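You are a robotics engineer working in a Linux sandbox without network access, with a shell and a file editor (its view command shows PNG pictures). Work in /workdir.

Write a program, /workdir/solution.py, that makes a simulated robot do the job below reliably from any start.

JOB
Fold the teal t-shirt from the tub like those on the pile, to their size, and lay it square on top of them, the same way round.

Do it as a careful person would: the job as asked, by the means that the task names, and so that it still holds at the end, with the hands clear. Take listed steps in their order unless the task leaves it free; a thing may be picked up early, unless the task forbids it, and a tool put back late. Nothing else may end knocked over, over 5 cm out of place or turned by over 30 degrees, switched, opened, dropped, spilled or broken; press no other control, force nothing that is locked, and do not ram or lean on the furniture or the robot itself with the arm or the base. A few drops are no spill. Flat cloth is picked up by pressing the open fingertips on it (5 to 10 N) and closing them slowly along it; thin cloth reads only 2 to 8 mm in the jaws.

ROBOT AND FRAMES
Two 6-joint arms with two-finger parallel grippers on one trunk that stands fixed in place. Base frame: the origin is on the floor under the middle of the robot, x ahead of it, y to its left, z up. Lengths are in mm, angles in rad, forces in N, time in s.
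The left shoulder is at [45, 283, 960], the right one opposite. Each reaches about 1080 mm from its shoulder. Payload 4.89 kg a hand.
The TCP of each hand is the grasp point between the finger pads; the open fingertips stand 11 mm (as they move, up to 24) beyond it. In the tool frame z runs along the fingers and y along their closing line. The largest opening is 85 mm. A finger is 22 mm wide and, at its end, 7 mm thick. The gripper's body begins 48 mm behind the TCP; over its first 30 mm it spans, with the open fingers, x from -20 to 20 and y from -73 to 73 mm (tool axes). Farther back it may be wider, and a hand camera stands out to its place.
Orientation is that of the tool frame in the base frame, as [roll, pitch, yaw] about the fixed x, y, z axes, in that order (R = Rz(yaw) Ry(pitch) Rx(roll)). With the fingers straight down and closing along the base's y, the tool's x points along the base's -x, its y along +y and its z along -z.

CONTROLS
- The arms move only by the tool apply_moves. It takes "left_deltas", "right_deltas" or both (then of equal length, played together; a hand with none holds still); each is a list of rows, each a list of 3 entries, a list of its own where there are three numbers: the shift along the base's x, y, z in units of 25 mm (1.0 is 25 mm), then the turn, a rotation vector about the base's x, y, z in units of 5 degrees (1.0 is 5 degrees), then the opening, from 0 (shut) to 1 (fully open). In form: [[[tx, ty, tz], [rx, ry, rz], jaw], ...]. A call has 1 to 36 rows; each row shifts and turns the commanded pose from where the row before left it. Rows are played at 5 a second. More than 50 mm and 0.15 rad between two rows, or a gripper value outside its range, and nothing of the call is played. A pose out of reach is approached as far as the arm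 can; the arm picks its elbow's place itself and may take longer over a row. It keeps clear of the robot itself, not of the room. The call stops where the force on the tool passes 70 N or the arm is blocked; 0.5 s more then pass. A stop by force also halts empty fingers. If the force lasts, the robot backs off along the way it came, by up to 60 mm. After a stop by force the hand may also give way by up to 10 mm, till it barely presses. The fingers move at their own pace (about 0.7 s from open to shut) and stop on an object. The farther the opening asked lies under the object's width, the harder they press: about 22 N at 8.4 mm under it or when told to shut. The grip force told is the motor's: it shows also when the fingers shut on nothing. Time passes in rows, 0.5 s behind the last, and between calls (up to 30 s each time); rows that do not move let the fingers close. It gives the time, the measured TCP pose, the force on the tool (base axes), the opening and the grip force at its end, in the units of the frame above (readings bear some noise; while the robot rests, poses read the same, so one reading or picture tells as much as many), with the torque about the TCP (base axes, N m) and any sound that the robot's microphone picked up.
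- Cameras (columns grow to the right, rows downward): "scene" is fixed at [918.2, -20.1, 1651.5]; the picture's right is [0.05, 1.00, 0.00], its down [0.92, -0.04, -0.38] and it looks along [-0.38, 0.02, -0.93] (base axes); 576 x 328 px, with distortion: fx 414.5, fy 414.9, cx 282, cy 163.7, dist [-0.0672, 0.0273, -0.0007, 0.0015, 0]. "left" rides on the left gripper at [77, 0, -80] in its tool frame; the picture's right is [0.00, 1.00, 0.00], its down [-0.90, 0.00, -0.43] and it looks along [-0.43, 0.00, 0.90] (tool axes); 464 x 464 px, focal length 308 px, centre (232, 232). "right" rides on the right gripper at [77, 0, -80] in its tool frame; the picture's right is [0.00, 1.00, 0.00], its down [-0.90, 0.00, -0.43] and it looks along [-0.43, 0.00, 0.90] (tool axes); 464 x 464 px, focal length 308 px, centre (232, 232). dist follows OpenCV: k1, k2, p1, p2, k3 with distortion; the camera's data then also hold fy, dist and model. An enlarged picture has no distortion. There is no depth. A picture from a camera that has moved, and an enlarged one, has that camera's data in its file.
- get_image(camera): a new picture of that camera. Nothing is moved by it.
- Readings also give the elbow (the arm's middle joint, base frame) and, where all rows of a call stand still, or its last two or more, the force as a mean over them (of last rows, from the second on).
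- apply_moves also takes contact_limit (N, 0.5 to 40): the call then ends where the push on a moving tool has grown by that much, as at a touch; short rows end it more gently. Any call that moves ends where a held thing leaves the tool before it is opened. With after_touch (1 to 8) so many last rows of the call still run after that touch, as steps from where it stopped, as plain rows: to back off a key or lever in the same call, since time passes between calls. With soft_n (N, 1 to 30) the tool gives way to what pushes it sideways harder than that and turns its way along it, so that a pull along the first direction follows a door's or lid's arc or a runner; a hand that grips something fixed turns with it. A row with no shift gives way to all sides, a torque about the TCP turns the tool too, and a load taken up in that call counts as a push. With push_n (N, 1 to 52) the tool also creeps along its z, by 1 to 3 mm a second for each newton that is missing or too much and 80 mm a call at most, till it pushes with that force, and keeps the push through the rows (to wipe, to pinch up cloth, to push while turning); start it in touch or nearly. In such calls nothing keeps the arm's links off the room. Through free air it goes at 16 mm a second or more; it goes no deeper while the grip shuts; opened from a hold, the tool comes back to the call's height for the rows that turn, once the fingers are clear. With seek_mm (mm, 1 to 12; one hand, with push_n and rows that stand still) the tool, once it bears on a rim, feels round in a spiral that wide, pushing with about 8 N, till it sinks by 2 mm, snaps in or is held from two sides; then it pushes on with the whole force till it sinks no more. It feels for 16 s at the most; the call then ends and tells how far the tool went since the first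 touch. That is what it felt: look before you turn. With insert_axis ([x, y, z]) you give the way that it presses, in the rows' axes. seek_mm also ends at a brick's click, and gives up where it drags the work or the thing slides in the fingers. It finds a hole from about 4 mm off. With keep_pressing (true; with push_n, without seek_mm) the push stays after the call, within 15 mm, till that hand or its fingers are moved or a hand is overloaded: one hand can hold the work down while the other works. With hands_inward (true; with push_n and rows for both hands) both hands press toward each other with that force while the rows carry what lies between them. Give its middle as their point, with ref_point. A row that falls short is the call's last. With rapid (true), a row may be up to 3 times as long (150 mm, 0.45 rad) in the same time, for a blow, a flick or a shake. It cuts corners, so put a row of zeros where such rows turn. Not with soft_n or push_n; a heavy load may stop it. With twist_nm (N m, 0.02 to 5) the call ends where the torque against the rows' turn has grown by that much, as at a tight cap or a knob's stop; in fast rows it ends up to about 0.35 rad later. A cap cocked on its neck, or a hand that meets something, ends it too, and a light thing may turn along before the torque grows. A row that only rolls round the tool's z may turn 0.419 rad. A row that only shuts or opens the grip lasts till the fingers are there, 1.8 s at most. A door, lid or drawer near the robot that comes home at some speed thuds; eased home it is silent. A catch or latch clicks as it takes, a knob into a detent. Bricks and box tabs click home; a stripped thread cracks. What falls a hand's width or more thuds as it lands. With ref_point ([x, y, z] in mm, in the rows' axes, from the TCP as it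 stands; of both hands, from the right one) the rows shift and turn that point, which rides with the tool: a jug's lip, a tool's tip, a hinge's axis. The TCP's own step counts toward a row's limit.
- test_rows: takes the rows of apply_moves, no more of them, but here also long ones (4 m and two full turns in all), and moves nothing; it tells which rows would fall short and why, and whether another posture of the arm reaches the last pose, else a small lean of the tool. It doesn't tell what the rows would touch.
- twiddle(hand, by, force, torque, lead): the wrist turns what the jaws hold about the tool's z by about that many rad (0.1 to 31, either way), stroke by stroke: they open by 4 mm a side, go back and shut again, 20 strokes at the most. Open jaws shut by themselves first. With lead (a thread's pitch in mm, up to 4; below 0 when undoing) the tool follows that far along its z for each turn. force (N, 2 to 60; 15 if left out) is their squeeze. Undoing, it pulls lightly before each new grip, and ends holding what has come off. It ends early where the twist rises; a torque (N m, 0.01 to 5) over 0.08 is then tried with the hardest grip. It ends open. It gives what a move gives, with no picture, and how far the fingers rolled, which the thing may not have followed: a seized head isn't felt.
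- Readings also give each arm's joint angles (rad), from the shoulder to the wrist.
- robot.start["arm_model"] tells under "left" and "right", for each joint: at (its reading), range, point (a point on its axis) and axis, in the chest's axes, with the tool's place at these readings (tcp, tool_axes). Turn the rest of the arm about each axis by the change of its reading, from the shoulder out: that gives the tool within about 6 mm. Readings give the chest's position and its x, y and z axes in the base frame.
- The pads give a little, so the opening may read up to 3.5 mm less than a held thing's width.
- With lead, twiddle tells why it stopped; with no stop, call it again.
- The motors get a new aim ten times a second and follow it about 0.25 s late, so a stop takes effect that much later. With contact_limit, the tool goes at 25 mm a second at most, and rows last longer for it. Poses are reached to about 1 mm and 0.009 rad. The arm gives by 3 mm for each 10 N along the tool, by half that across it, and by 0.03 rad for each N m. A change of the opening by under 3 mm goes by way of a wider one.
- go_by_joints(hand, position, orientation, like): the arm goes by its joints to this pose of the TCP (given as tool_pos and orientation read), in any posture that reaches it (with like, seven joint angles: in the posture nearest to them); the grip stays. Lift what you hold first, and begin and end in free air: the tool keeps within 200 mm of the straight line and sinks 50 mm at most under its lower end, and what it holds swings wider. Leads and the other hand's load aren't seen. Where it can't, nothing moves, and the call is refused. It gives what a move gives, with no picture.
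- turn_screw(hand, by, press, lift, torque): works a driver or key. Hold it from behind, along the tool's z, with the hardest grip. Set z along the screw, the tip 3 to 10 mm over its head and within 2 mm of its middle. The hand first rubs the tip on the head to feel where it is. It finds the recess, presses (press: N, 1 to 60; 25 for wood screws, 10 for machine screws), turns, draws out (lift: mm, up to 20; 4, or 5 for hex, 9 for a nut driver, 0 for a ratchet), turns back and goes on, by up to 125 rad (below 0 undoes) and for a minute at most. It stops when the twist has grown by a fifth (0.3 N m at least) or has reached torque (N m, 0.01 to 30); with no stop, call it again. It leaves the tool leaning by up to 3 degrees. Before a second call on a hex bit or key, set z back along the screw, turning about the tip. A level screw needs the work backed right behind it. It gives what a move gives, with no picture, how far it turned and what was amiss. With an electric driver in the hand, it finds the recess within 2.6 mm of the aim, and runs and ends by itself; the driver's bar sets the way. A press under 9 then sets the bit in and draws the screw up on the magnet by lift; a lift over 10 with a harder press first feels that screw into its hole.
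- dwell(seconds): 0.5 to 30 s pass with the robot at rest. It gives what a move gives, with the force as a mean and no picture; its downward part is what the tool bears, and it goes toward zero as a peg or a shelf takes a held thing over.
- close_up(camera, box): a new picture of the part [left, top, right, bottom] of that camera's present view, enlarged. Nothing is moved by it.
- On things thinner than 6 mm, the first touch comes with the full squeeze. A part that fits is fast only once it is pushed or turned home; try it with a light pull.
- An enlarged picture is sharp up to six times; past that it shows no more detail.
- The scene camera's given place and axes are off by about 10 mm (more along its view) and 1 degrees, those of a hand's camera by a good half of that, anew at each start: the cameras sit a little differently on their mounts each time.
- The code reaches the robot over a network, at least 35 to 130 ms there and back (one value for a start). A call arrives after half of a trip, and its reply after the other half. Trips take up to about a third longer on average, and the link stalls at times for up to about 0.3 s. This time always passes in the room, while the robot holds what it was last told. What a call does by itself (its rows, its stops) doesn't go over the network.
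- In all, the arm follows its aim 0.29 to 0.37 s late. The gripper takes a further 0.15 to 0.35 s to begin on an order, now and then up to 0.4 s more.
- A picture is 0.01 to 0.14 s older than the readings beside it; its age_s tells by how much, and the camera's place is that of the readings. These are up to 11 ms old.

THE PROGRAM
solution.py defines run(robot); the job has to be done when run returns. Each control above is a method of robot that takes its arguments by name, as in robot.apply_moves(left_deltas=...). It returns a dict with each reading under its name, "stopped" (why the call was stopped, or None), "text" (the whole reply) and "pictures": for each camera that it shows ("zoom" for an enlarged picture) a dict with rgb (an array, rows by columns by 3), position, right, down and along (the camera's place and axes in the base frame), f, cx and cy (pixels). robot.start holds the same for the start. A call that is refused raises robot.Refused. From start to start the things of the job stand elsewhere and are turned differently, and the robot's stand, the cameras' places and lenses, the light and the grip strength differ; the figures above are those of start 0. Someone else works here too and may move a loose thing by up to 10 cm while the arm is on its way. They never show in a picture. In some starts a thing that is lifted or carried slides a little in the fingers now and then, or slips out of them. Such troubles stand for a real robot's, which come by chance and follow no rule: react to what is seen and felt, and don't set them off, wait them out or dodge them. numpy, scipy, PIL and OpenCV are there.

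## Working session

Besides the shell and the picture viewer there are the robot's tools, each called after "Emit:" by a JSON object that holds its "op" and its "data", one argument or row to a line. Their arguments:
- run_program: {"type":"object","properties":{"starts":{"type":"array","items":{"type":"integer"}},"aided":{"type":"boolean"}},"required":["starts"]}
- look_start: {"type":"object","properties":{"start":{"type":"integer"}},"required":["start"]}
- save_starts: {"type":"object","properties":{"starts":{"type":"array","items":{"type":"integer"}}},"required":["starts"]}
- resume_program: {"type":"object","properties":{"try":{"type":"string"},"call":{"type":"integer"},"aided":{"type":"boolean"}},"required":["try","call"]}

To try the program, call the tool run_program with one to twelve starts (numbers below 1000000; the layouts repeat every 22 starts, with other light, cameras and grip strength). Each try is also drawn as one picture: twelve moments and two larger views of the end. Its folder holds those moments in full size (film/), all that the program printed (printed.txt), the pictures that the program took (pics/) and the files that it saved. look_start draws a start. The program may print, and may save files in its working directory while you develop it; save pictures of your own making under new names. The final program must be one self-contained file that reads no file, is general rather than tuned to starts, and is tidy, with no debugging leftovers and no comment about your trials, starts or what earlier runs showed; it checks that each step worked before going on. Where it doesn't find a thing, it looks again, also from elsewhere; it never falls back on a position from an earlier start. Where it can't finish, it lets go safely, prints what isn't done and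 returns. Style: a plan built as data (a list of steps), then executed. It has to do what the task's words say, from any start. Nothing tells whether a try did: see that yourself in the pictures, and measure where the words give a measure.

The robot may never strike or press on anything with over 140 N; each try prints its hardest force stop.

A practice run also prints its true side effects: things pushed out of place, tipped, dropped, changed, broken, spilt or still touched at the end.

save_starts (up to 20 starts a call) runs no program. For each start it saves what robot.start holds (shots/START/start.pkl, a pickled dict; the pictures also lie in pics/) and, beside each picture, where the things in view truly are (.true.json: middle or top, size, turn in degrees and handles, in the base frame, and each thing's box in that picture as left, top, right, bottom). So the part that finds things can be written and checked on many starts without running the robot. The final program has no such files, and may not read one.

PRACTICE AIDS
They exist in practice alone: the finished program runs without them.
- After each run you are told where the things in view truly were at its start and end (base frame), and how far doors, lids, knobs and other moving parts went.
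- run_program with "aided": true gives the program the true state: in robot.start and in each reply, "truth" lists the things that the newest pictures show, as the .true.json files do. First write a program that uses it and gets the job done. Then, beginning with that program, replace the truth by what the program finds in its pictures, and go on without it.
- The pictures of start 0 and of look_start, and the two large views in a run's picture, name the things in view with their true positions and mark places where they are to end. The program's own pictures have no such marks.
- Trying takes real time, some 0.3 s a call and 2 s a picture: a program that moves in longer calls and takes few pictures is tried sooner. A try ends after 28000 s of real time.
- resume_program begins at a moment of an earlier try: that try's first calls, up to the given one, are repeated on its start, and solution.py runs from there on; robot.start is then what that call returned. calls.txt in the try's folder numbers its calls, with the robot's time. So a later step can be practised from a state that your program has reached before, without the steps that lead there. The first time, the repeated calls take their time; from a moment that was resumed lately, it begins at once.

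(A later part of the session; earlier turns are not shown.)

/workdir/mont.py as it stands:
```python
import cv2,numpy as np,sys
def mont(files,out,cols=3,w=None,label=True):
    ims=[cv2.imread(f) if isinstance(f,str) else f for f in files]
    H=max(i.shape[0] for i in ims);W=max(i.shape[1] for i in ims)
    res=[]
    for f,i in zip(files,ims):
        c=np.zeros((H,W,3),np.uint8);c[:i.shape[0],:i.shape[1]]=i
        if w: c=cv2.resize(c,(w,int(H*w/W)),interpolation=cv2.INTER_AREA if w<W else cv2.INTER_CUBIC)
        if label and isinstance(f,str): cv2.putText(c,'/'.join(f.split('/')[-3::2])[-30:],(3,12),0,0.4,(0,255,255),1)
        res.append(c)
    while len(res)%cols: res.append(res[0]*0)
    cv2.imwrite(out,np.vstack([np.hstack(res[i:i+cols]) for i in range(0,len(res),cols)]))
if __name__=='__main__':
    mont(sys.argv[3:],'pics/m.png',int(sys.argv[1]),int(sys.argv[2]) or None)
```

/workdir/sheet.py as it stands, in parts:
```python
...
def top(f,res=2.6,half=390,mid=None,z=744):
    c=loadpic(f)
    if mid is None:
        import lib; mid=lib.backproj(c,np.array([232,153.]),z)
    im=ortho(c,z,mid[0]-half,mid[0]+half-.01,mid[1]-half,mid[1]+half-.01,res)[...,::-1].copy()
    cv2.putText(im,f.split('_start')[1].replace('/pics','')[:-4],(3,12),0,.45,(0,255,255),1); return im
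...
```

View /workdir/pics/m.png

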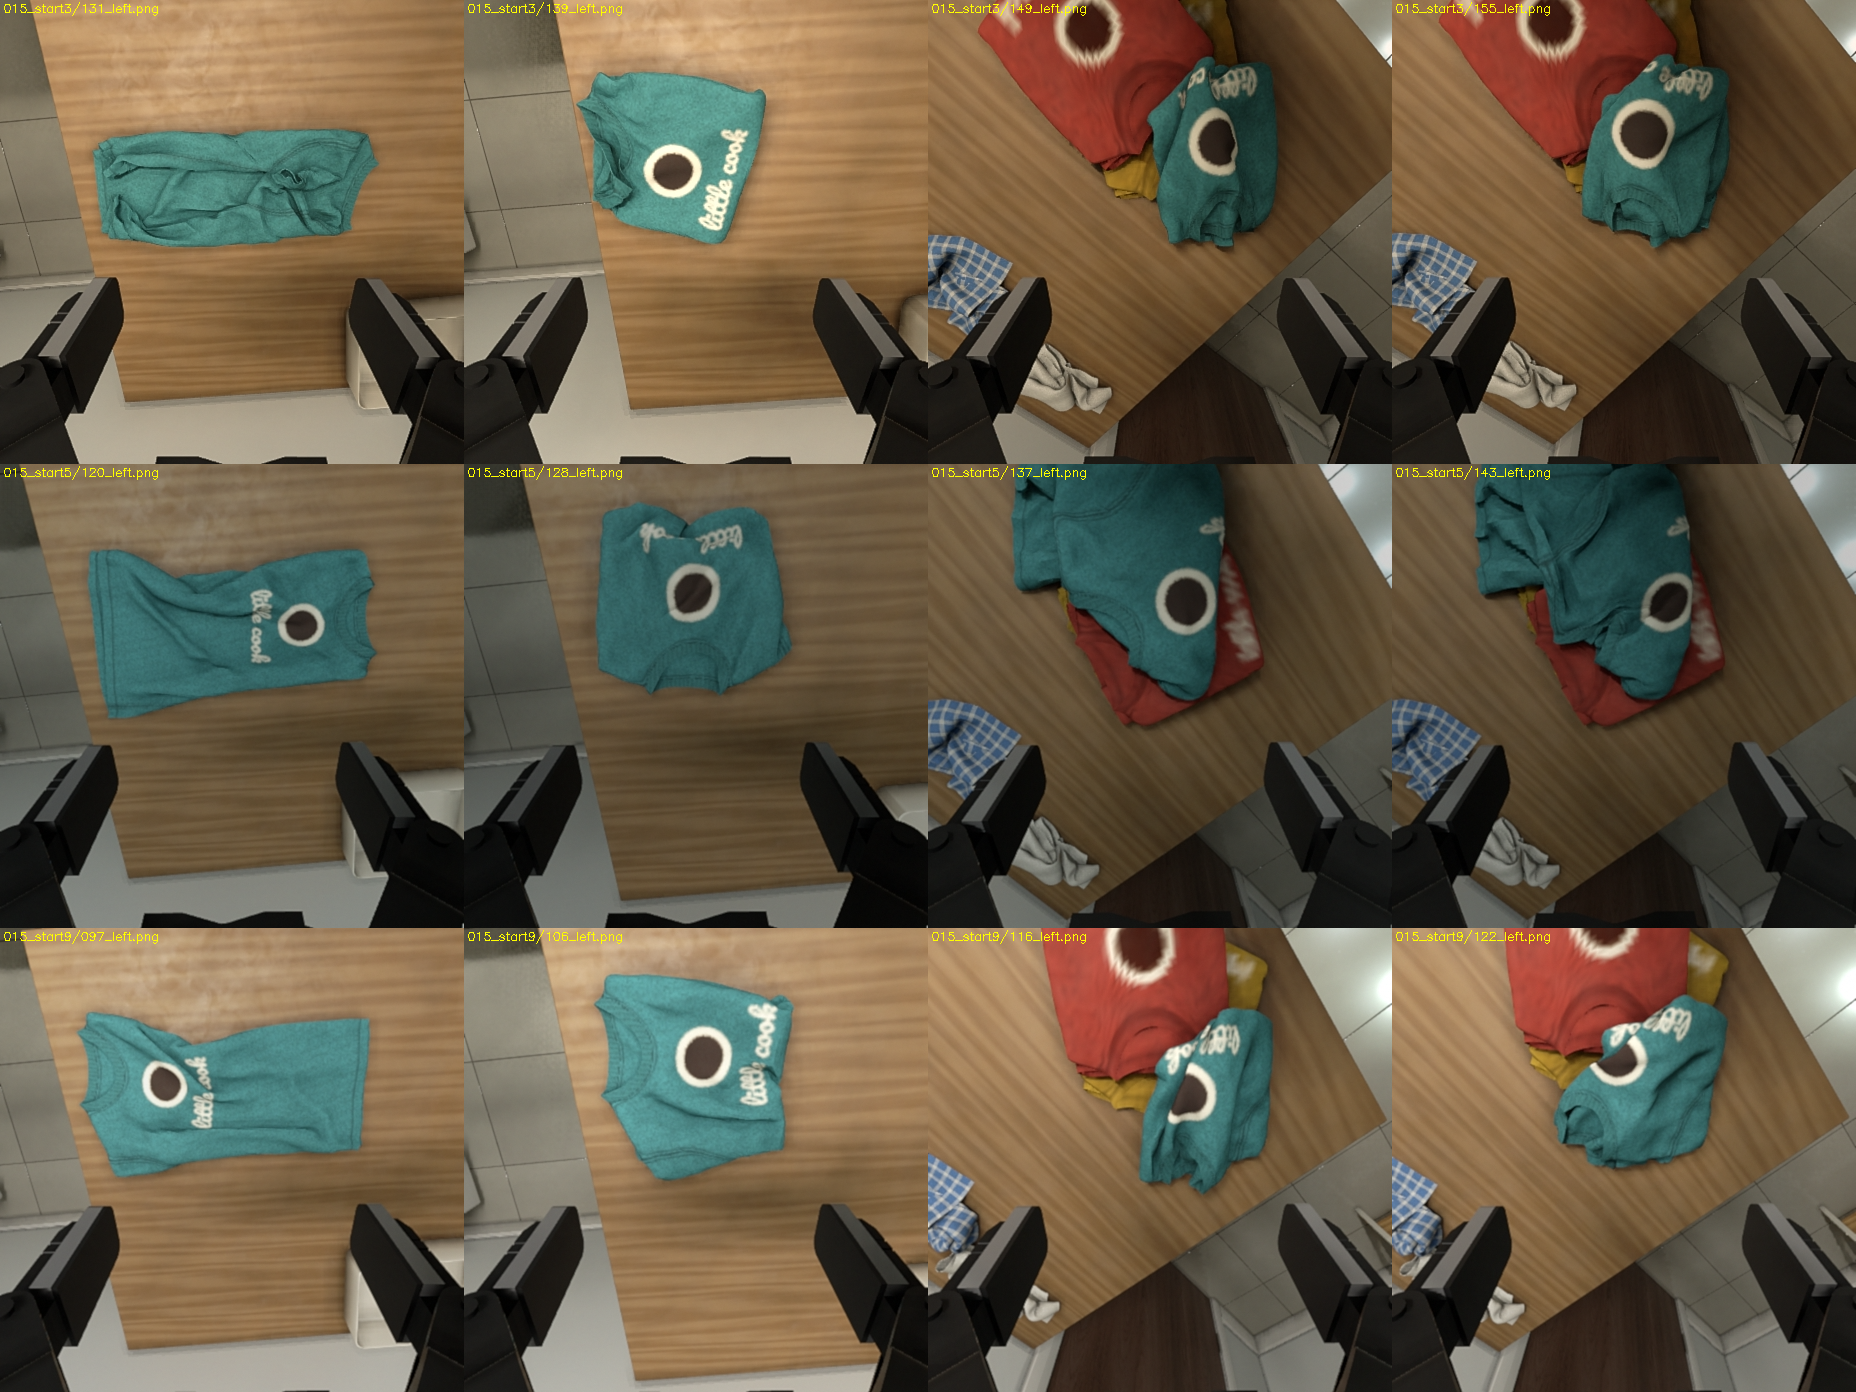

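```bash
cd /workdir; ls runs | tail -30; ls runs/015_start3 runs/015_start3/film; tail -25 runs/015_start3/log.txt | cut -c1-330; cat shots/0/pics/000_scene.true.json; nproc; free -g
```

```text
011_start5
011_start7
011_start8
011_start9
012_start3
013_start1
014_start0
014_start1
014_start12
014_start13
014_start19
014_start20
014_start21
014_start3
014_start5
014_start7
014_start8
014_start9
015_start0
015_start1
015_start12
015_start13
015_start19
015_start20
015_start21
015_start3
015_start5
015_start7
015_start8
015_start9
runs/015_start3:
calls.txt
film
film.png
log.txt
pics
printed.txt
solution.py

runs/015_start3/film:
00_0s.png
01_19s.png
02_38s.png
03_60s.png
04_85s.png
05_113s.png
06_139s.png
07_169s.png
08_203s.png
09_245s.png
10_302s.png
11_345s.png
STAGE tow V3 packet 209 203 -105 [541.48563628 -72.2495607 ]
#111 t=296.6 real=2756 n=8 l=[567,19,819] F=[0,0,0] w=42.4  ([[525,-162,749],[478,-138,752],[511,-51,746],[500,-45,773],[512,-162,779]],814,0.24)
#112 t=297.9 real=2763 n=3 l=[567,21,772] F=[-1,0,1] w=42.4  ([[525,-162,749],[478,-138,752],[511,-50,745],[500,-43,769],[511,-170,772]],817,0.24)
#113 t=301.6 real=2802 n=7 push_n l=[567,19,769] F=[1,0,6] w=5.4  ([[526,-161,750],[478,-137,752],[513,-51,745],[503,-42,765],[516,-178,746]],789,0.24)
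#114 t=309.4 real=2893 n=36 l=[486,891,821] F=[1,0,0] w=4.4  ([[681,884,756],[665,856,756],[579,886,764],[566,860,782],[688,879,782]],822,0.18)
#115 t=312.1 real=2932 n=10 l=[372,740,813] F=[0,3,8] w=4.3  ([[489,909,773],[499,885,765],[431,824,781],[450,794,795],[499,902,796]],829,0.18)
#116 t=315.4 real=2955 n=6 l=[348,730,925] F=[1,-1,0] w=34.0  ([[490,912,755],[498,888,760],[429,829,775],[449,798,796],[495,913,787]],823,0.19)
#117 t=318.5 real=2958 n=12 l=[494,798,1097] F=[-1,-1,0] w=85.0 r=[429,-459,1104] F=[0,0,0] w=34.0  ([[490,912,755],[498,888,760],[429,829,775],[449,798,796],[495,913,787]],823,0.19)
#118 pic left
RESULT 192 148 [-9. 72.] 30.4
STAGE press
#119 t=321.1 real=2964 n=9 l=[431,833,821] F=[1,0,0] w=85.0  ([[490,912,755],[498,889,760],[429,829,775],[449,798,796],[495,913,787]],823,0.19)
#120 t=322.4 real=2972 n=3 push_n keep_pressing l=[431,834,812] F=[-1,-1,1] w=85.0  left_still pressing with: 8 ([[490,912,755],[498,888,760],[428,829,775],[450,797,794],[496,914,787]],822,0.19)
#121 t=324.8 real=2993 n=9 push_n l=[463,769,792] F=[0,2,4] w=86.1  ([[505,895,762],[514,872,763],[448,805,771],[459,770,786],[533,864,788]],823,0.2)
#122 t=326.3 real=3005 n=4 l=[463,769,891] F=[1,0,-1] w=85.2  ([[507,897,757],[514,873,760],[444,813,778],[459,773,791],[533,868,782]],825,0.21)
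#123 t=327.8 real=3007 n=4 l=[494,797,1097] F=[0,0,0] w=85.2 r=[430,-459,1102] F=[0,0,0] w=34.0  ([[507,897,757],[514,873,760],[444,813,778],[459,773,791],[533,868,782]],825,0.21)
#124 pic left
RESULT 194 166 [ 1. 43.] 16.5
#125 t=330.3 real=3010 n=8 l=[832,403,1154] F=[0,-1,0] w=85.2 r=[430,-461,1102] F=[0,0,1] w=34.0  ([[507,897,757],[514,873,760],[444,813,778],[459,773,791],[533,868,782]],825,0.21)
#126 pic left
#127 t=332.9 real=3013 n=9 l=[782,388,847] F=[0,0,0] w=47.1  ([[507,897,757],[514,873,760],[444,813,778],[459,773,791],[533,868,782]],825,0.21)
#128 t=335.8 real=3015 n=4 contact_limit l=[782,388,791] F=[0,0,0] w=47.1  ([[507,897,757],[514,873,760],[444,813,778],[459,773,791],[533,868,782]],825,0.21)
#129 t=337.7 real=3017 n=2 l=[782,388,791] F=[0,-1,0] w=3.2  ([[507,897,757],[514,873,760],[444,813,778],[459,773,791],[533,868,782]],825,0.21)
#130 t=342.2 real=3023 n=19 l=[410,98,793] F=[1,4,6] w=3.3  ([[507,897,757],[514,873,760],[444,813,778],[459,773,791],[533,868,782]],825,0.21)
#131 t=345.3 real=3025 n=5 l=[413,96,892] F=[-1,1,-1] w=33.8  ([[507,897,757],[514,873,760],[444,813,778],[459,773,791],[533,868,782]],825,0.21)
{"time_s": 0.0, "things": [{"name": "teal t-shirt", "centre": [806.0, 35.0, 777.0], "corners": [[716.0, 11.0, 747.0], [766.0, -80.0, 758.0], [909.0, 88.0, 746.0], [857.0, 141.0, 755.0]], "top_z": 869.0, "own_corners": [[820.0, -47.0, 742.0], [780.0, 31.0, 741.0], [896.0, 85.0, 741.0], [750.0, -40.0, 742.0]], "lies_open": 0.16, "neck": [847.0, 134.0, 742.0], "box": [244, 239, 353, 331]}, {"name": "washing tub", "centre": [479.0, 142.0, 775.0], "size": [240.0, 190.0, 70.0], "yaw": 24.0, "tilt": 0, "foot_top_z": [740.0, 810.0], "box": [278, 76, 395, 196]}]}2
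               total        used        free      shared  buff/cache   available
Mem:               3           0           3           0           0           3
Swap:              0           0           0
```

```bash
cd /workdir; ls runs/015_start3/pics | grep png | tr '\n' ' '; python3 mont.py 3 620 runs/015_start3/film/00_0s.png runs/015_start3/film/10_302s.png runs/015_start3/film/11_345s.png $(ls runs/015_start3/pics/*_left.png | sed -n '7,8p') runs/015_start3/pics/149_left.png; head -30 runs/015_start3/log.txt | grep -i mounts
```

```text
000_left.png 000_right.png 000_scene.png 003_left.png 006_left.png 008_left.png 010_left.png 013_left.png 015_left.png 018_left.png 020_right.png 023_right.png 025_left.png 034_left.png 046_left.png 056_right.png 067_left.png 080_left.png 091_left.png 103_left.png 114_left.png 123_left.png 131_left.png 139_left.png 149_left.png 155_left.png 157_left.png mounts {'left': array([-0.32116518,  0.01423541, -0.21198068, -1.41105543,  5.30252705,
```

View /workdir/pics/m.png

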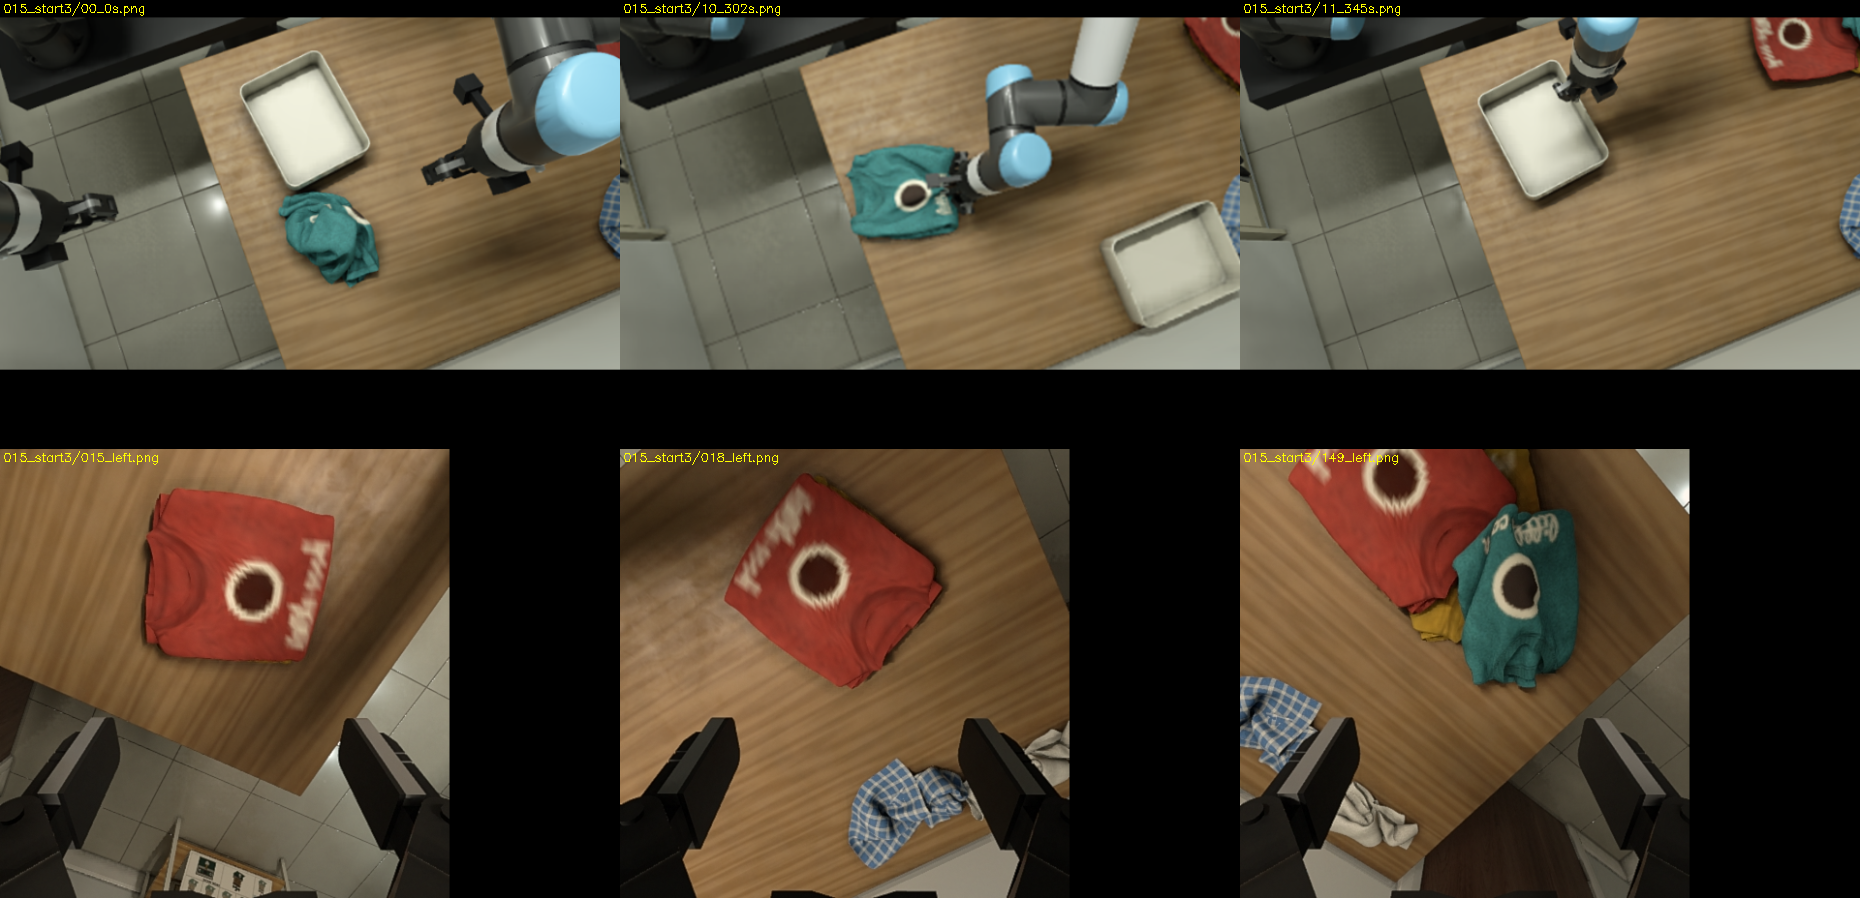

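```bash
cd /workdir; cat sheet.py; cat mont.py; cat viz.py | head -40; F=""; for k in 0 1 3 5 7 8 9 12 13 19 20 21; do F="$F $(ls runs/015_start$k/pics/*.png | grep -v 000_ | sed -n 14p)"; done; python3 mont.py 4 464 $F; python3 -c "
import pickle,numpy as np
T=pickle.load(open('tb.pkl','rb'))
for k,v in T.items(): print(k,{a:(np.round(b).tolist() if not isinstance(b,(tuple,list)) else [np.round(x,2).tolist() for x in b]) for a,b in v.items() if a in('low','pile')})
print(T[0].keys())"
```

```text
"""rows of top-down charts: python3 sheet.py RUN first count starts..."""
import sys,glob,pickle,numpy as np,cv2
from viz import loadpic,ortho
from mont import mont
def top(f,res=2.6,half=390,mid=None,z=744):
    c=loadpic(f)
    if mid is None:
        import lib; mid=lib.backproj(c,np.array([232,153.]),z)
    im=ortho(c,z,mid[0]-half,mid[0]+half-.01,mid[1]-half,mid[1]+half-.01,res)[...,::-1].copy()
    cv2.putText(im,f.split('_start')[1].replace('/pics','')[:-4],(3,12),0,.45,(0,255,255),1); return im
if __name__=='__main__':
    run,a,n=sys.argv[1],int(sys.argv[2]),int(sys.argv[3]); ims=[]
    for k in sys.argv[4:]:
        F=[f for f in sorted(glob.glob(f'runs/{run}_start{k}/pics/*.png')) if '000_' not in f and 'scene' not in f and 'zoom' not in f][a:][:n]
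        r=[top(f) for f in F]; ims+=r+[np.zeros((300,300,3),np.uint8)]*(n-len(r))
    mont(ims,'pics/m.png',n)
import cv2,numpy as np,sys
def mont(files,out,cols=3,w=None,label=True):
    ims=[cv2.imread(f) if isinstance(f,str) else f for f in files]
    H=max(i.shape[0] for i in ims);W=max(i.shape[1] for i in ims)
    res=[]
    for f,i in zip(files,ims):
        c=np.zeros((H,W,3),np.uint8);c[:i.shape[0],:i.shape[1]]=i
        if w: c=cv2.resize(c,(w,int(H*w/W)),interpolation=cv2.INTER_AREA if w<W else cv2.INTER_CUBIC)
        if label and isinstance(f,str): cv2.putText(c,'/'.join(f.split('/')[-3::2])[-30:],(3,12),0,0.4,(0,255,255),1)
        res.append(c)
    while len(res)%cols: res.append(res[0]*0)
    cv2.imwrite(out,np.vstack([np.hstack(res[i:i+cols]) for i in range(0,len(res),cols)]))
if __name__=='__main__':
    mont(sys.argv[3:],'pics/m.png',int(sys.argv[1]),int(sys.argv[2]) or None)
from lib import *
import json,glob,os
def loadpic(f):
    c=json.load(open(f.replace('.png','.json')))
    for k in('position','right','down','along'): c[k]=np.array(c[k],float)
    c['rgb']=cv2.imread(f)[...,::-1].copy(); return c
def ortho(c,z=740,x0=150,x1=1200,y0=-450,y1=1450,res=4):
    # picture: up = +x, left = +y
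    X,Y=np.meshgrid(np.arange(x1,x0,-res),np.arange(y1,y0,-res),indexing='ij')
    uv=project(c,np.stack([X,Y,np.full(X.shape,z)],-1)).astype(np.float32)
    uv=np.nan_to_num(uv,nan=-5)
    im=cv2.remap(c['rgb'],uv[...,0]-.5,uv[...,1]-.5,cv2.INTER_LINEAR)
    return im
0 {'low': [245.0, -95.0], 'pile': [[474.13, 824.32], [1.0, 0.04]]}
1 {'low': [245.0, -145.0], 'pile': [[491.77, 837.64], [0.89, 0.45]]}
3 {'low': [195.0, -195.0], 'pile': [[463.57, 769.06], [0.95, 0.32]]}
5 {'low': [245.0, 55.0], 'pile': [[509.79, 955.22], [0.98, -0.22]]}
7 {'low': [340.0, 155.0], 'pile': [[520.33, 1123.5], [0.99, 0.14]]}
8 {'low': [245.0, 150.0], 'pile': [[434.53, 1131.34], [0.99, -0.14]]}
9 {'low': [340.0, 55.0], 'pile': [[557.64, 1018.55], [0.99, 0.11]]}
12 {'low': [245.0, 150.0], 'pile': [[493.74, 1127.66], [0.97, -0.24]]}
13 {'low': [340.0, -95.0], 'pile': [[582.62, 838.69], [0.97, 0.25]]}
19 {'low': [195.0, -295.0], 'pile': [[381.0, 683.49], [0.97, -0.25]]}
20 {'low': [245.0, -195.0], 'pile': [[453.41, 738.66], [0.98, 0.17]]}
21 {'low': [345.0, -45.0], 'pile': [[612.42, 923.51], [0.99, -0.14]]}
dict_keys(['low', 'high', 'tub', 'pile', 'shirt'])
```

View /workdir/pics/m.png

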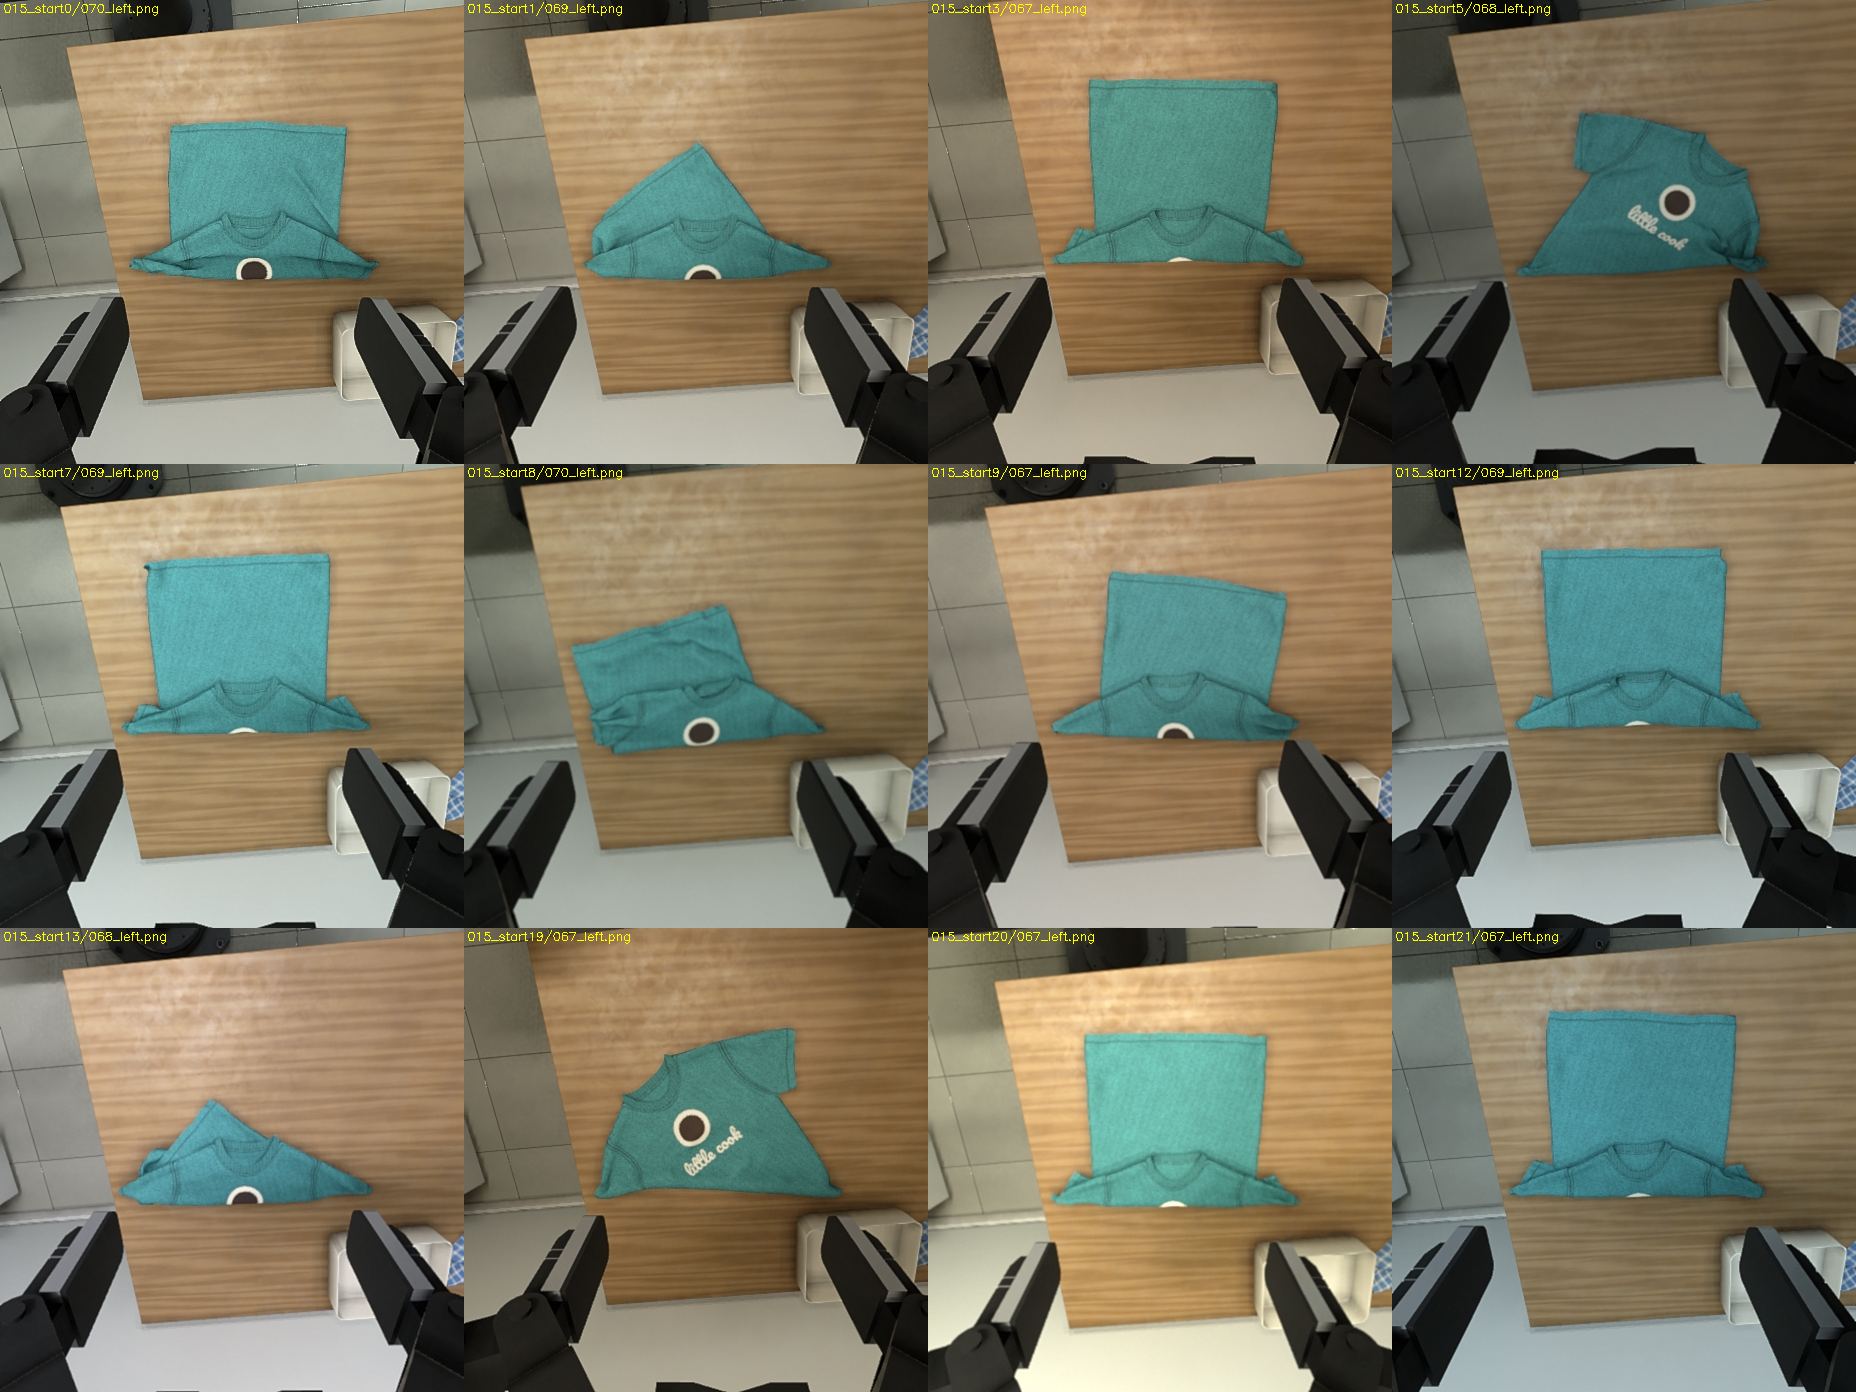

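```bash
cd /workdir; python3 sheet.py 015 13 5 1 8 13 5 19 12; grep -h -A0 "STAGE apex\|BODY" runs/015_start{1,8,13}/log.txt | cut -c1-200; tail -12 runs/015_start21/log.txt | cut -c1-260
```

```text
STAGE apex keep -1
--
BODY score 0.73 W 311 L 332 way 15 area 60868 badge False [[12.25, 0.56, 5.03, 4.13, 0.17, 1.28], [16.66, 0.61, 5.33, 0.85, 22.06, 1.28]]
--
BODY score 0.65 W 356 L 303 way 87 area 49108 badge False [[7.09, 2.46, 4.85, 1.14, 0.32, 1.4], [13.61, 2.51, 5.87, 8.22, 30.0, 1.4]]
--
STAGE apex keep -1
--
BODY score 0.81 W 329 L 433 way -75 area 83228 badge False [[21.28, 6.59, 4.26, 1.84, 1.65, 0.98], [11.36, 5.06, 3.23, 7.34, 30.0, 0.98]]
--
BODY score 0.82 W 267 L 410 way -30 area 89808 badge False [[1.7, 0.59, 0.94, 2.09, 0.38, 1.04], [1.06, 0.47, 1.34, 2.03, 25.87, 1.04]]
--
BODY score 0.75 W 352 L 383 way 36 area 78836 badge False [[0.76, 1.7, 3.27, 3.01, 30.0, 1.11], [1.46, 6.04, 4.04, 1.67, 30.0, 1.11]]
--
BODY score 0.94 W 303 L 442 way 171 area 125932 badge False [[1.11, 1.67, 0.12, 0.8, 30.0, 0.96], [0.22, 2.55, 0.33, 2.99, 30.0, 0.96]]
--
BODY score 0.95 W 309 L 442 way -102 area 143112 badge False [[0.84, 0.26, 0.16, 2.07, 0.84, 0.96], [0.74, 1.18, 1.46, 1.3, 0.38, 0.96]]
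--
BODY score 0.91 W 369 L 443 way 171 area 125456 badge [206.0, 54.0] [[1.9, 1.92, 0.21, 0.66, 30.0, 0.96], [1.28, 0.72, 0.27, 0.69, 30.0, 0.96]]
--
STAGE apex keep -1
--
BODY score 0.91 W 318 L 359 way -165 area 78768 badge False [[8.07, 3.14, 3.14, 4.16, 0.59, 1.18], [1.56, 2.38, 0.29, 1.43, 30.0, 1.18]]
--
BODY score 0.9 W 355 L 458 way -171 area 115936 badge [214.0, 24.0] [[0.75, 4.11, 0.85, 0.37, 24.53, 0.93], [5.34, 5.21, 1.02, 3.76, 30.0, 0.93]]
--
BODY score 0.92 W 321 L 462 way 27 area 125804 badge False [[0.93, 0.9, 0.46, 2.34, 30.0, 0.92], [1.08, 4.5, 2.37, 1.43, 0.93, 0.92]]
--
BODY score 0.92 W 309 L 446 way 99 area 145888 badge False [[5.92, 3.11, 3.12, 1.28, 0.4, 0.95], [0.29, 2.65, 1.6, 0.6, 0.53, 0.95]]
--
BODY score 0.91 W 332 L 452 way 180 area 118728 badge [219.0, -28.0] [[0.41, 5.89, 0.4, 0.45, 5.92, 0.94], [1.15, 3.29, 0.96, 1.42, 30.0, 0.94]]
--
BODY score 0.94 W 324 L 352 way 180 area 108764 badge False [[3.46, 1.52, 0.15, 3.86, 2.9, 1.21], [1.78, 1.45, 1.02, 0.68, 1.62, 1.21]]
    log('STAGE side'); j.spread_by(c,ch,455,-50*want)
                       ~~~~~~~~~~~^^^^^^^^^^^^^^^^^^^
  File "solution.py", line 839, in spread_by
    self.spread(np.linalg.norm((self.arms.at(LEFT) - self.arms.at(RIGHT))[:2]) - 35, depth, shift)
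    ~~~~~~~~~~~^^^^^^^^^^^^^^^^^^^^^^^^^^^^^^^^^^^^^^^^^^^^^^^^^^^^^^^^^^^^^^^^^^^^^^^^^^^^^^^^^^^
  File "solution.py", line 830, in spread
    self.go(joined(hold(first + 20, depth + 5, span / 2), hold(last - 30, 55, span / 2), hold(last, 14, span / 2)))
    ~~~~~~~^^^^^^^^^^^^^^^^^^^^^^^^^^^^^^^^^^^^^^^^^^^^^^^^^^^^^^^^^^^^^^^^^^^^^^^^^^^^^^^^^^^^^^^^^^^^^^^^^^^^^^^^
  File "solution.py", line 681, in go
    raise Trouble(f"the {hand} hand lost the cloth")
<run_path>.Trouble: the right hand lost the cloth
```

View /workdir/pics/m.png

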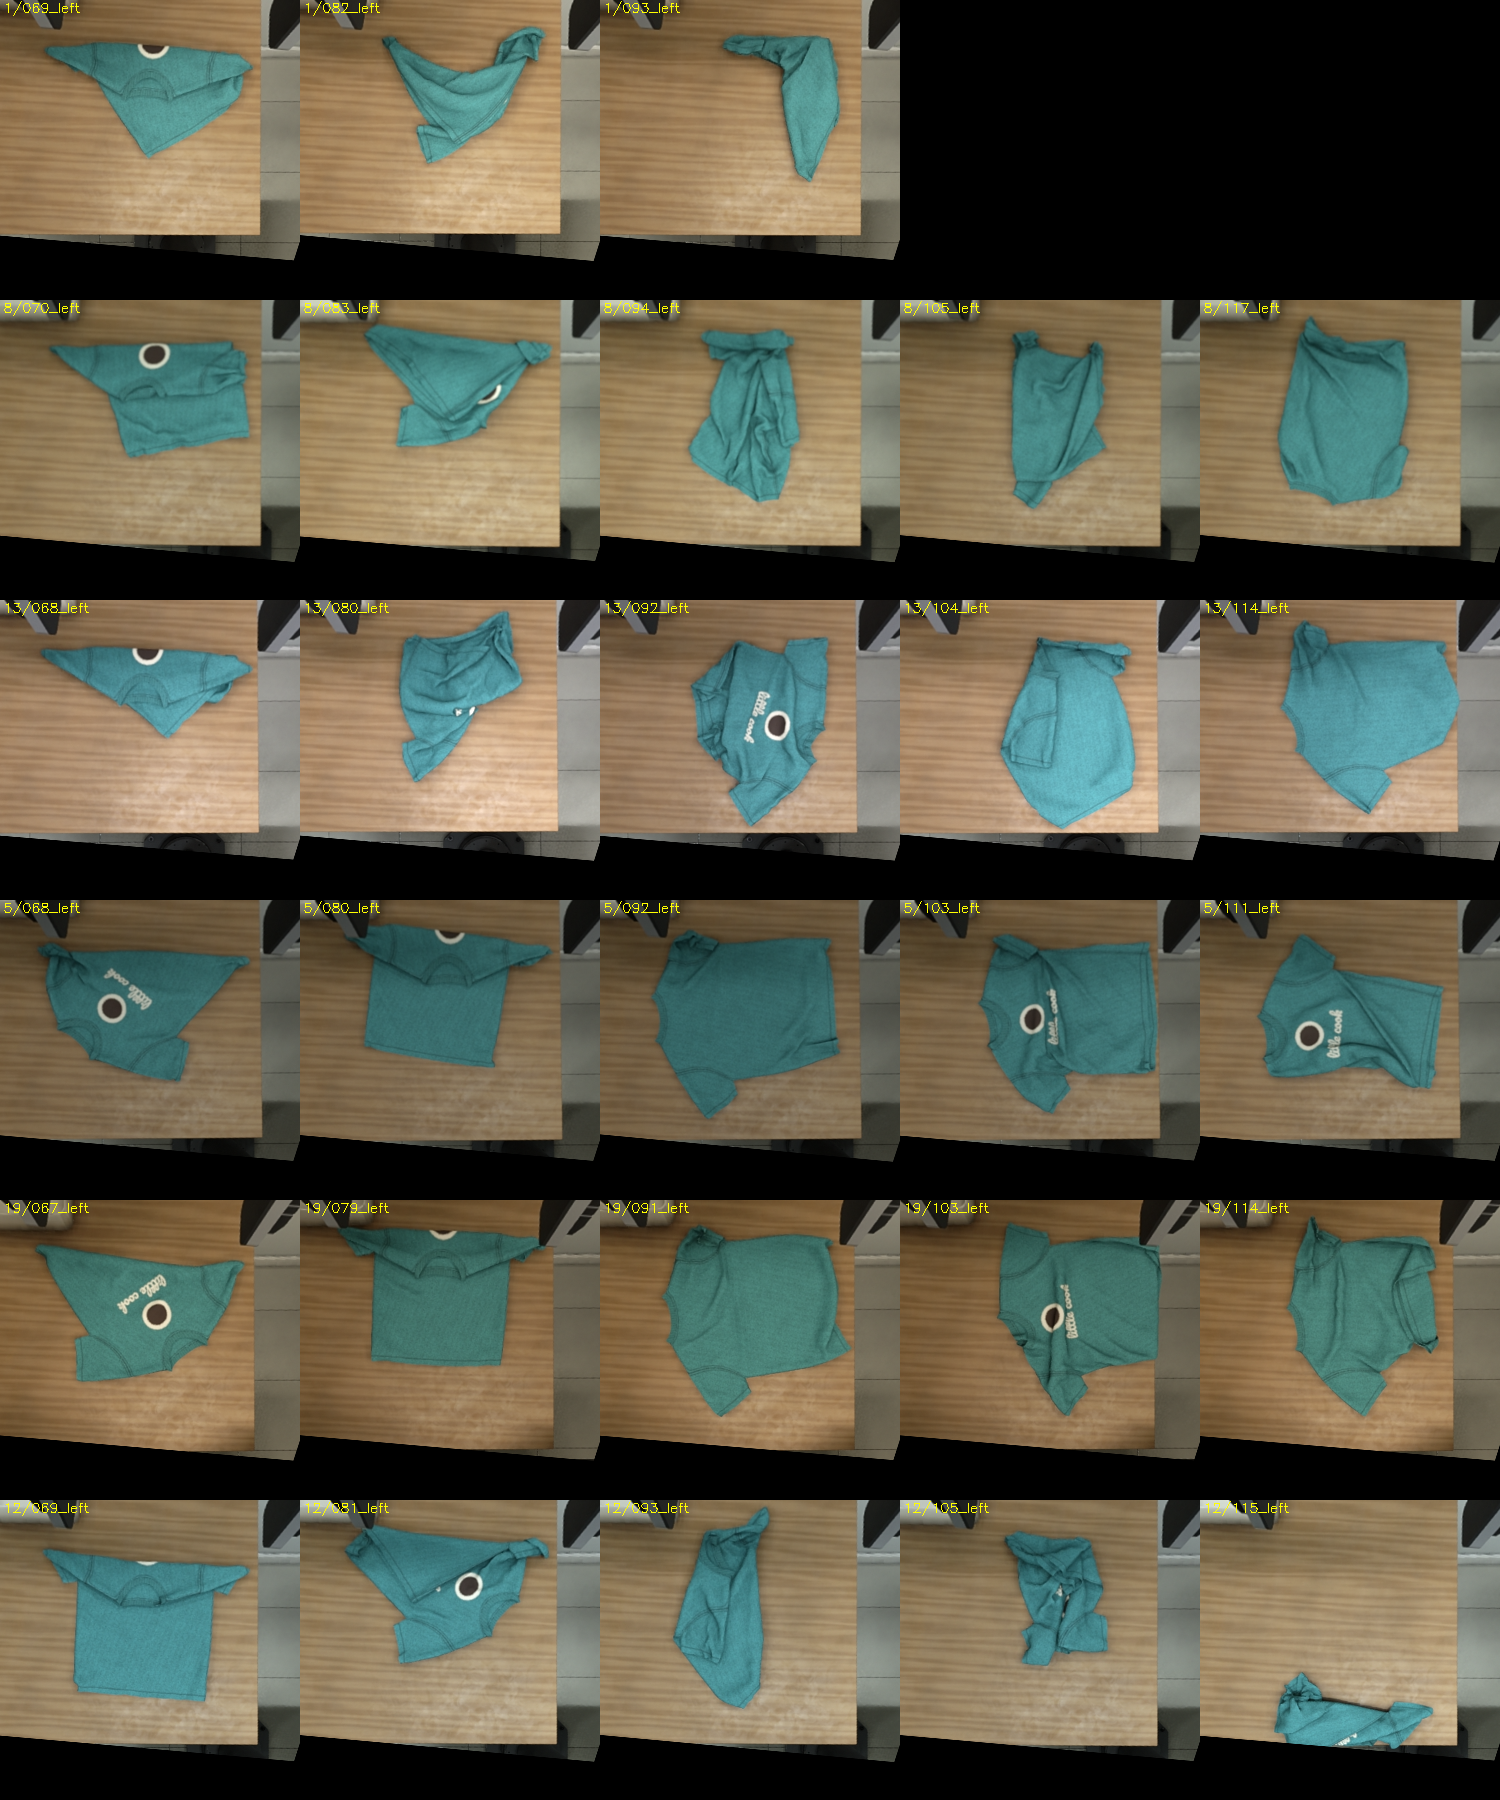

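```bash
cd /workdir; ls -d runs/011*; for d in runs/011*; do echo $d $(ls $d/pics/*.png | grep -v 000_ | wc -l) $(grep -h "STAGE\|^[a-zA-Z]" $d/log.txt | cut -c1-28 | tr '\n' '|' | cut -c1-420); done
```

```text
runs/011_start0
runs/011_start1
runs/011_start12
runs/011_start13
runs/011_start19
runs/011_start20
runs/011_start21
runs/011_start3
runs/011_start5
runs/011_start7
runs/011_start8
runs/011_start9
runs/011_start0 15 mounts {'left': array([ 0.60|picks [[877.0, 142.0], [735.|span 461.07341064086535 505.|area 102640|span 454.4341972098539|BODY score 0.95 W 304 L 460 |Traceback (most recent call |
runs/011_start1 22 mounts {'left': array([ 0.18|picks [[886.0, 82.0], [662.0|span 464.67042083610187 506.|area 105756|span 377.9448535758799|BODY score 1.0 W 321 L 430 w|way -1 span 329.519117850107|BODY score 1.0 W 328 L 435 w|corner [ 14.46852636 -154.2|corner [ 59.29344763 152.864|strip 405.30309628439477 224|packet 215.98729416114307 24|yaws -114.91192655994712 116|final 248.51486311250932 214|
runs/011_start12 22 mounts {'left': array([-0.26|picks [[796.0, 394.0], [606.|span 472.06508025906766 505.|area 125052|span 365.34851854471293|BODY score 1.0 W 324 L 452 w|way -1 span 300.260547885103|BODY score 0.96 W 286 L 450 |corner [ 1.7677293 -149.2|corner [ 28.20311042 136.704|strip 441.2668591212998 248.|packet 233.9874232204366 232|yaws -97.75921591928469 75.9|final 223.93466776471698 205|
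runs/011_start13 23 mounts {'left': array([-0.34|picks [[898.0, 144.0], [696.|span 487.3509720930082 506.2|area 120844|span 504.8130216030837|BODY score 0.95 W 349 L 363 |way -1 span 314.871273184893|BODY score 0.96 W 349 L 458 |way 1 span 311.8289566059490|BODY score 1.0 W 333 L 449 w|corner [ 65.8718519 -128.9|corner [ 0.23799392 117.094|strip 452.22283602719375 199|packet 219.94499270049548 20|yaws 86.3220413695293 104.14|final 20
runs/011_start19 22 mounts {'left': array([-0.04|picks [[826.0, -96.0], [648.|span 512.9138914086847 507.0|area 49424|span 300.7748003353843|BODY score 0.95 W 287 L 457 |way 1 span 289.5871813704635|BODY score 1.0 W 313 L 446 w|corner [ 52.18297422 -149.9|corner [ 69.5233915 138.112|strip 431.4728300416121 190.|packet 217.03902862290556 20|yaws 74.97755660984473 75.07|final 200.10714373232457 198|
runs/011_start20 22 mounts {'left': array([ 0.4|picks [[878.0, -3.0], [694.0|span 370.92050361229695 468.|area 71752|span 382.32685401687695|BODY score 0.94 W 293 L 363 |way -1 span 233.090815157768|BODY score 0.88 W 269 L 458 |corner [ 29.35960894 -134.9|corner [ 32.15958263 115.610|strip 455.9574789266694 230.|packet 311.94334824624286 23|yaws -89.75935311107334 99.8|final 235.75035693185828 183|
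runs/011_start21 14 mounts {'left': array([-0.14|picks [[894.0, 216.0], [768.|span 448.73048704094083 505.|area 120024|Traceback (most recent call |
runs/011_start3 22 mounts {'left': array([-0.29|picks [[768.0, 50.0], [548.0|span 507.1724953110135 504.4|area 89804|span 421.7684039714587|BODY score 1.0 W 309 L 455 w|way 1 span 225.3463268026631|BODY score 0.89 W 268 L 434 |corner [ 36.88075595 -113.2|corner [ -5.18802098 107.400|strip 438.3104289784377 196.|packet 219.33331464827992 20|yaws 85.52024423586948 108.7|final 252.0877463108123 155.|
runs/011_start5 22 mounts {'left': array([-0.27|picks [[894.0, 234.0], [656.|span 454.4317880606505 507.0|area 59608|span 299.7070712644035|BODY score 0.9 W 291 L 448 w|way -1 span 212.361952048200|BODY score 0.94 W 288 L 426 |corner [ 9.26401583 -93.233|corner [ 60.58417004 123.842|strip 404.4878579382122 264.|packet 200.49322570594333 28|yaws 55.66834096155111 77.65|final 154.5385829390645 242.|
runs/011_start7 15 mounts {'left': array([-0.14|picks [[984.0, 338.0], [752.|span 429.56774785823944 496.|area 117164|span 388.3665257653358|BODY score 0.87 W 273 L 415 |Traceback (most recent call |
runs/011_start8 13 mounts {'left': array([-0.18|picks [[804.0, 374.0], [598.|Traceback (most recent call |
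runs/011_start9 23 mounts {'left': array([-0.30|picks [[929.0, 301.0], [807.|span 529.8696915280208 509.1|area 103880|span 505.86708256266445|BODY score 0.97 W 345 L 360 |way -1 span 305.936130023616|BODY score 0.97 W 344 L 462 |way 1 span 329.1058632086861|BODY score 0.98 W 339 L 454 |corner [ 65.77231817 -139.7|corner [ 49.13410637 152.614|strip 463.42929950692695 202|packet 229.36629473678312 20|yaws 78.47178745043948 96.07|final 2
```

```bash
cd /workdir; python3 - <<'E'
import glob,numpy as np
from sheet import top
from mont import mont
ims=[]
for k in (9,13,1,12,19,3):
    F=[f for f in sorted(glob.glob(f'runs/011_start{k}/pics/*.png')) if '000_' not in f and 'scene' not in f]
    ims+=[top(f) for f in F[-9:-3]]
mont(ims,'pics/m.png',6)
E
grep -n "def spread" -A32 src_011/*.py | cut -c1-190 | head -60
```

```text
(no output)
```

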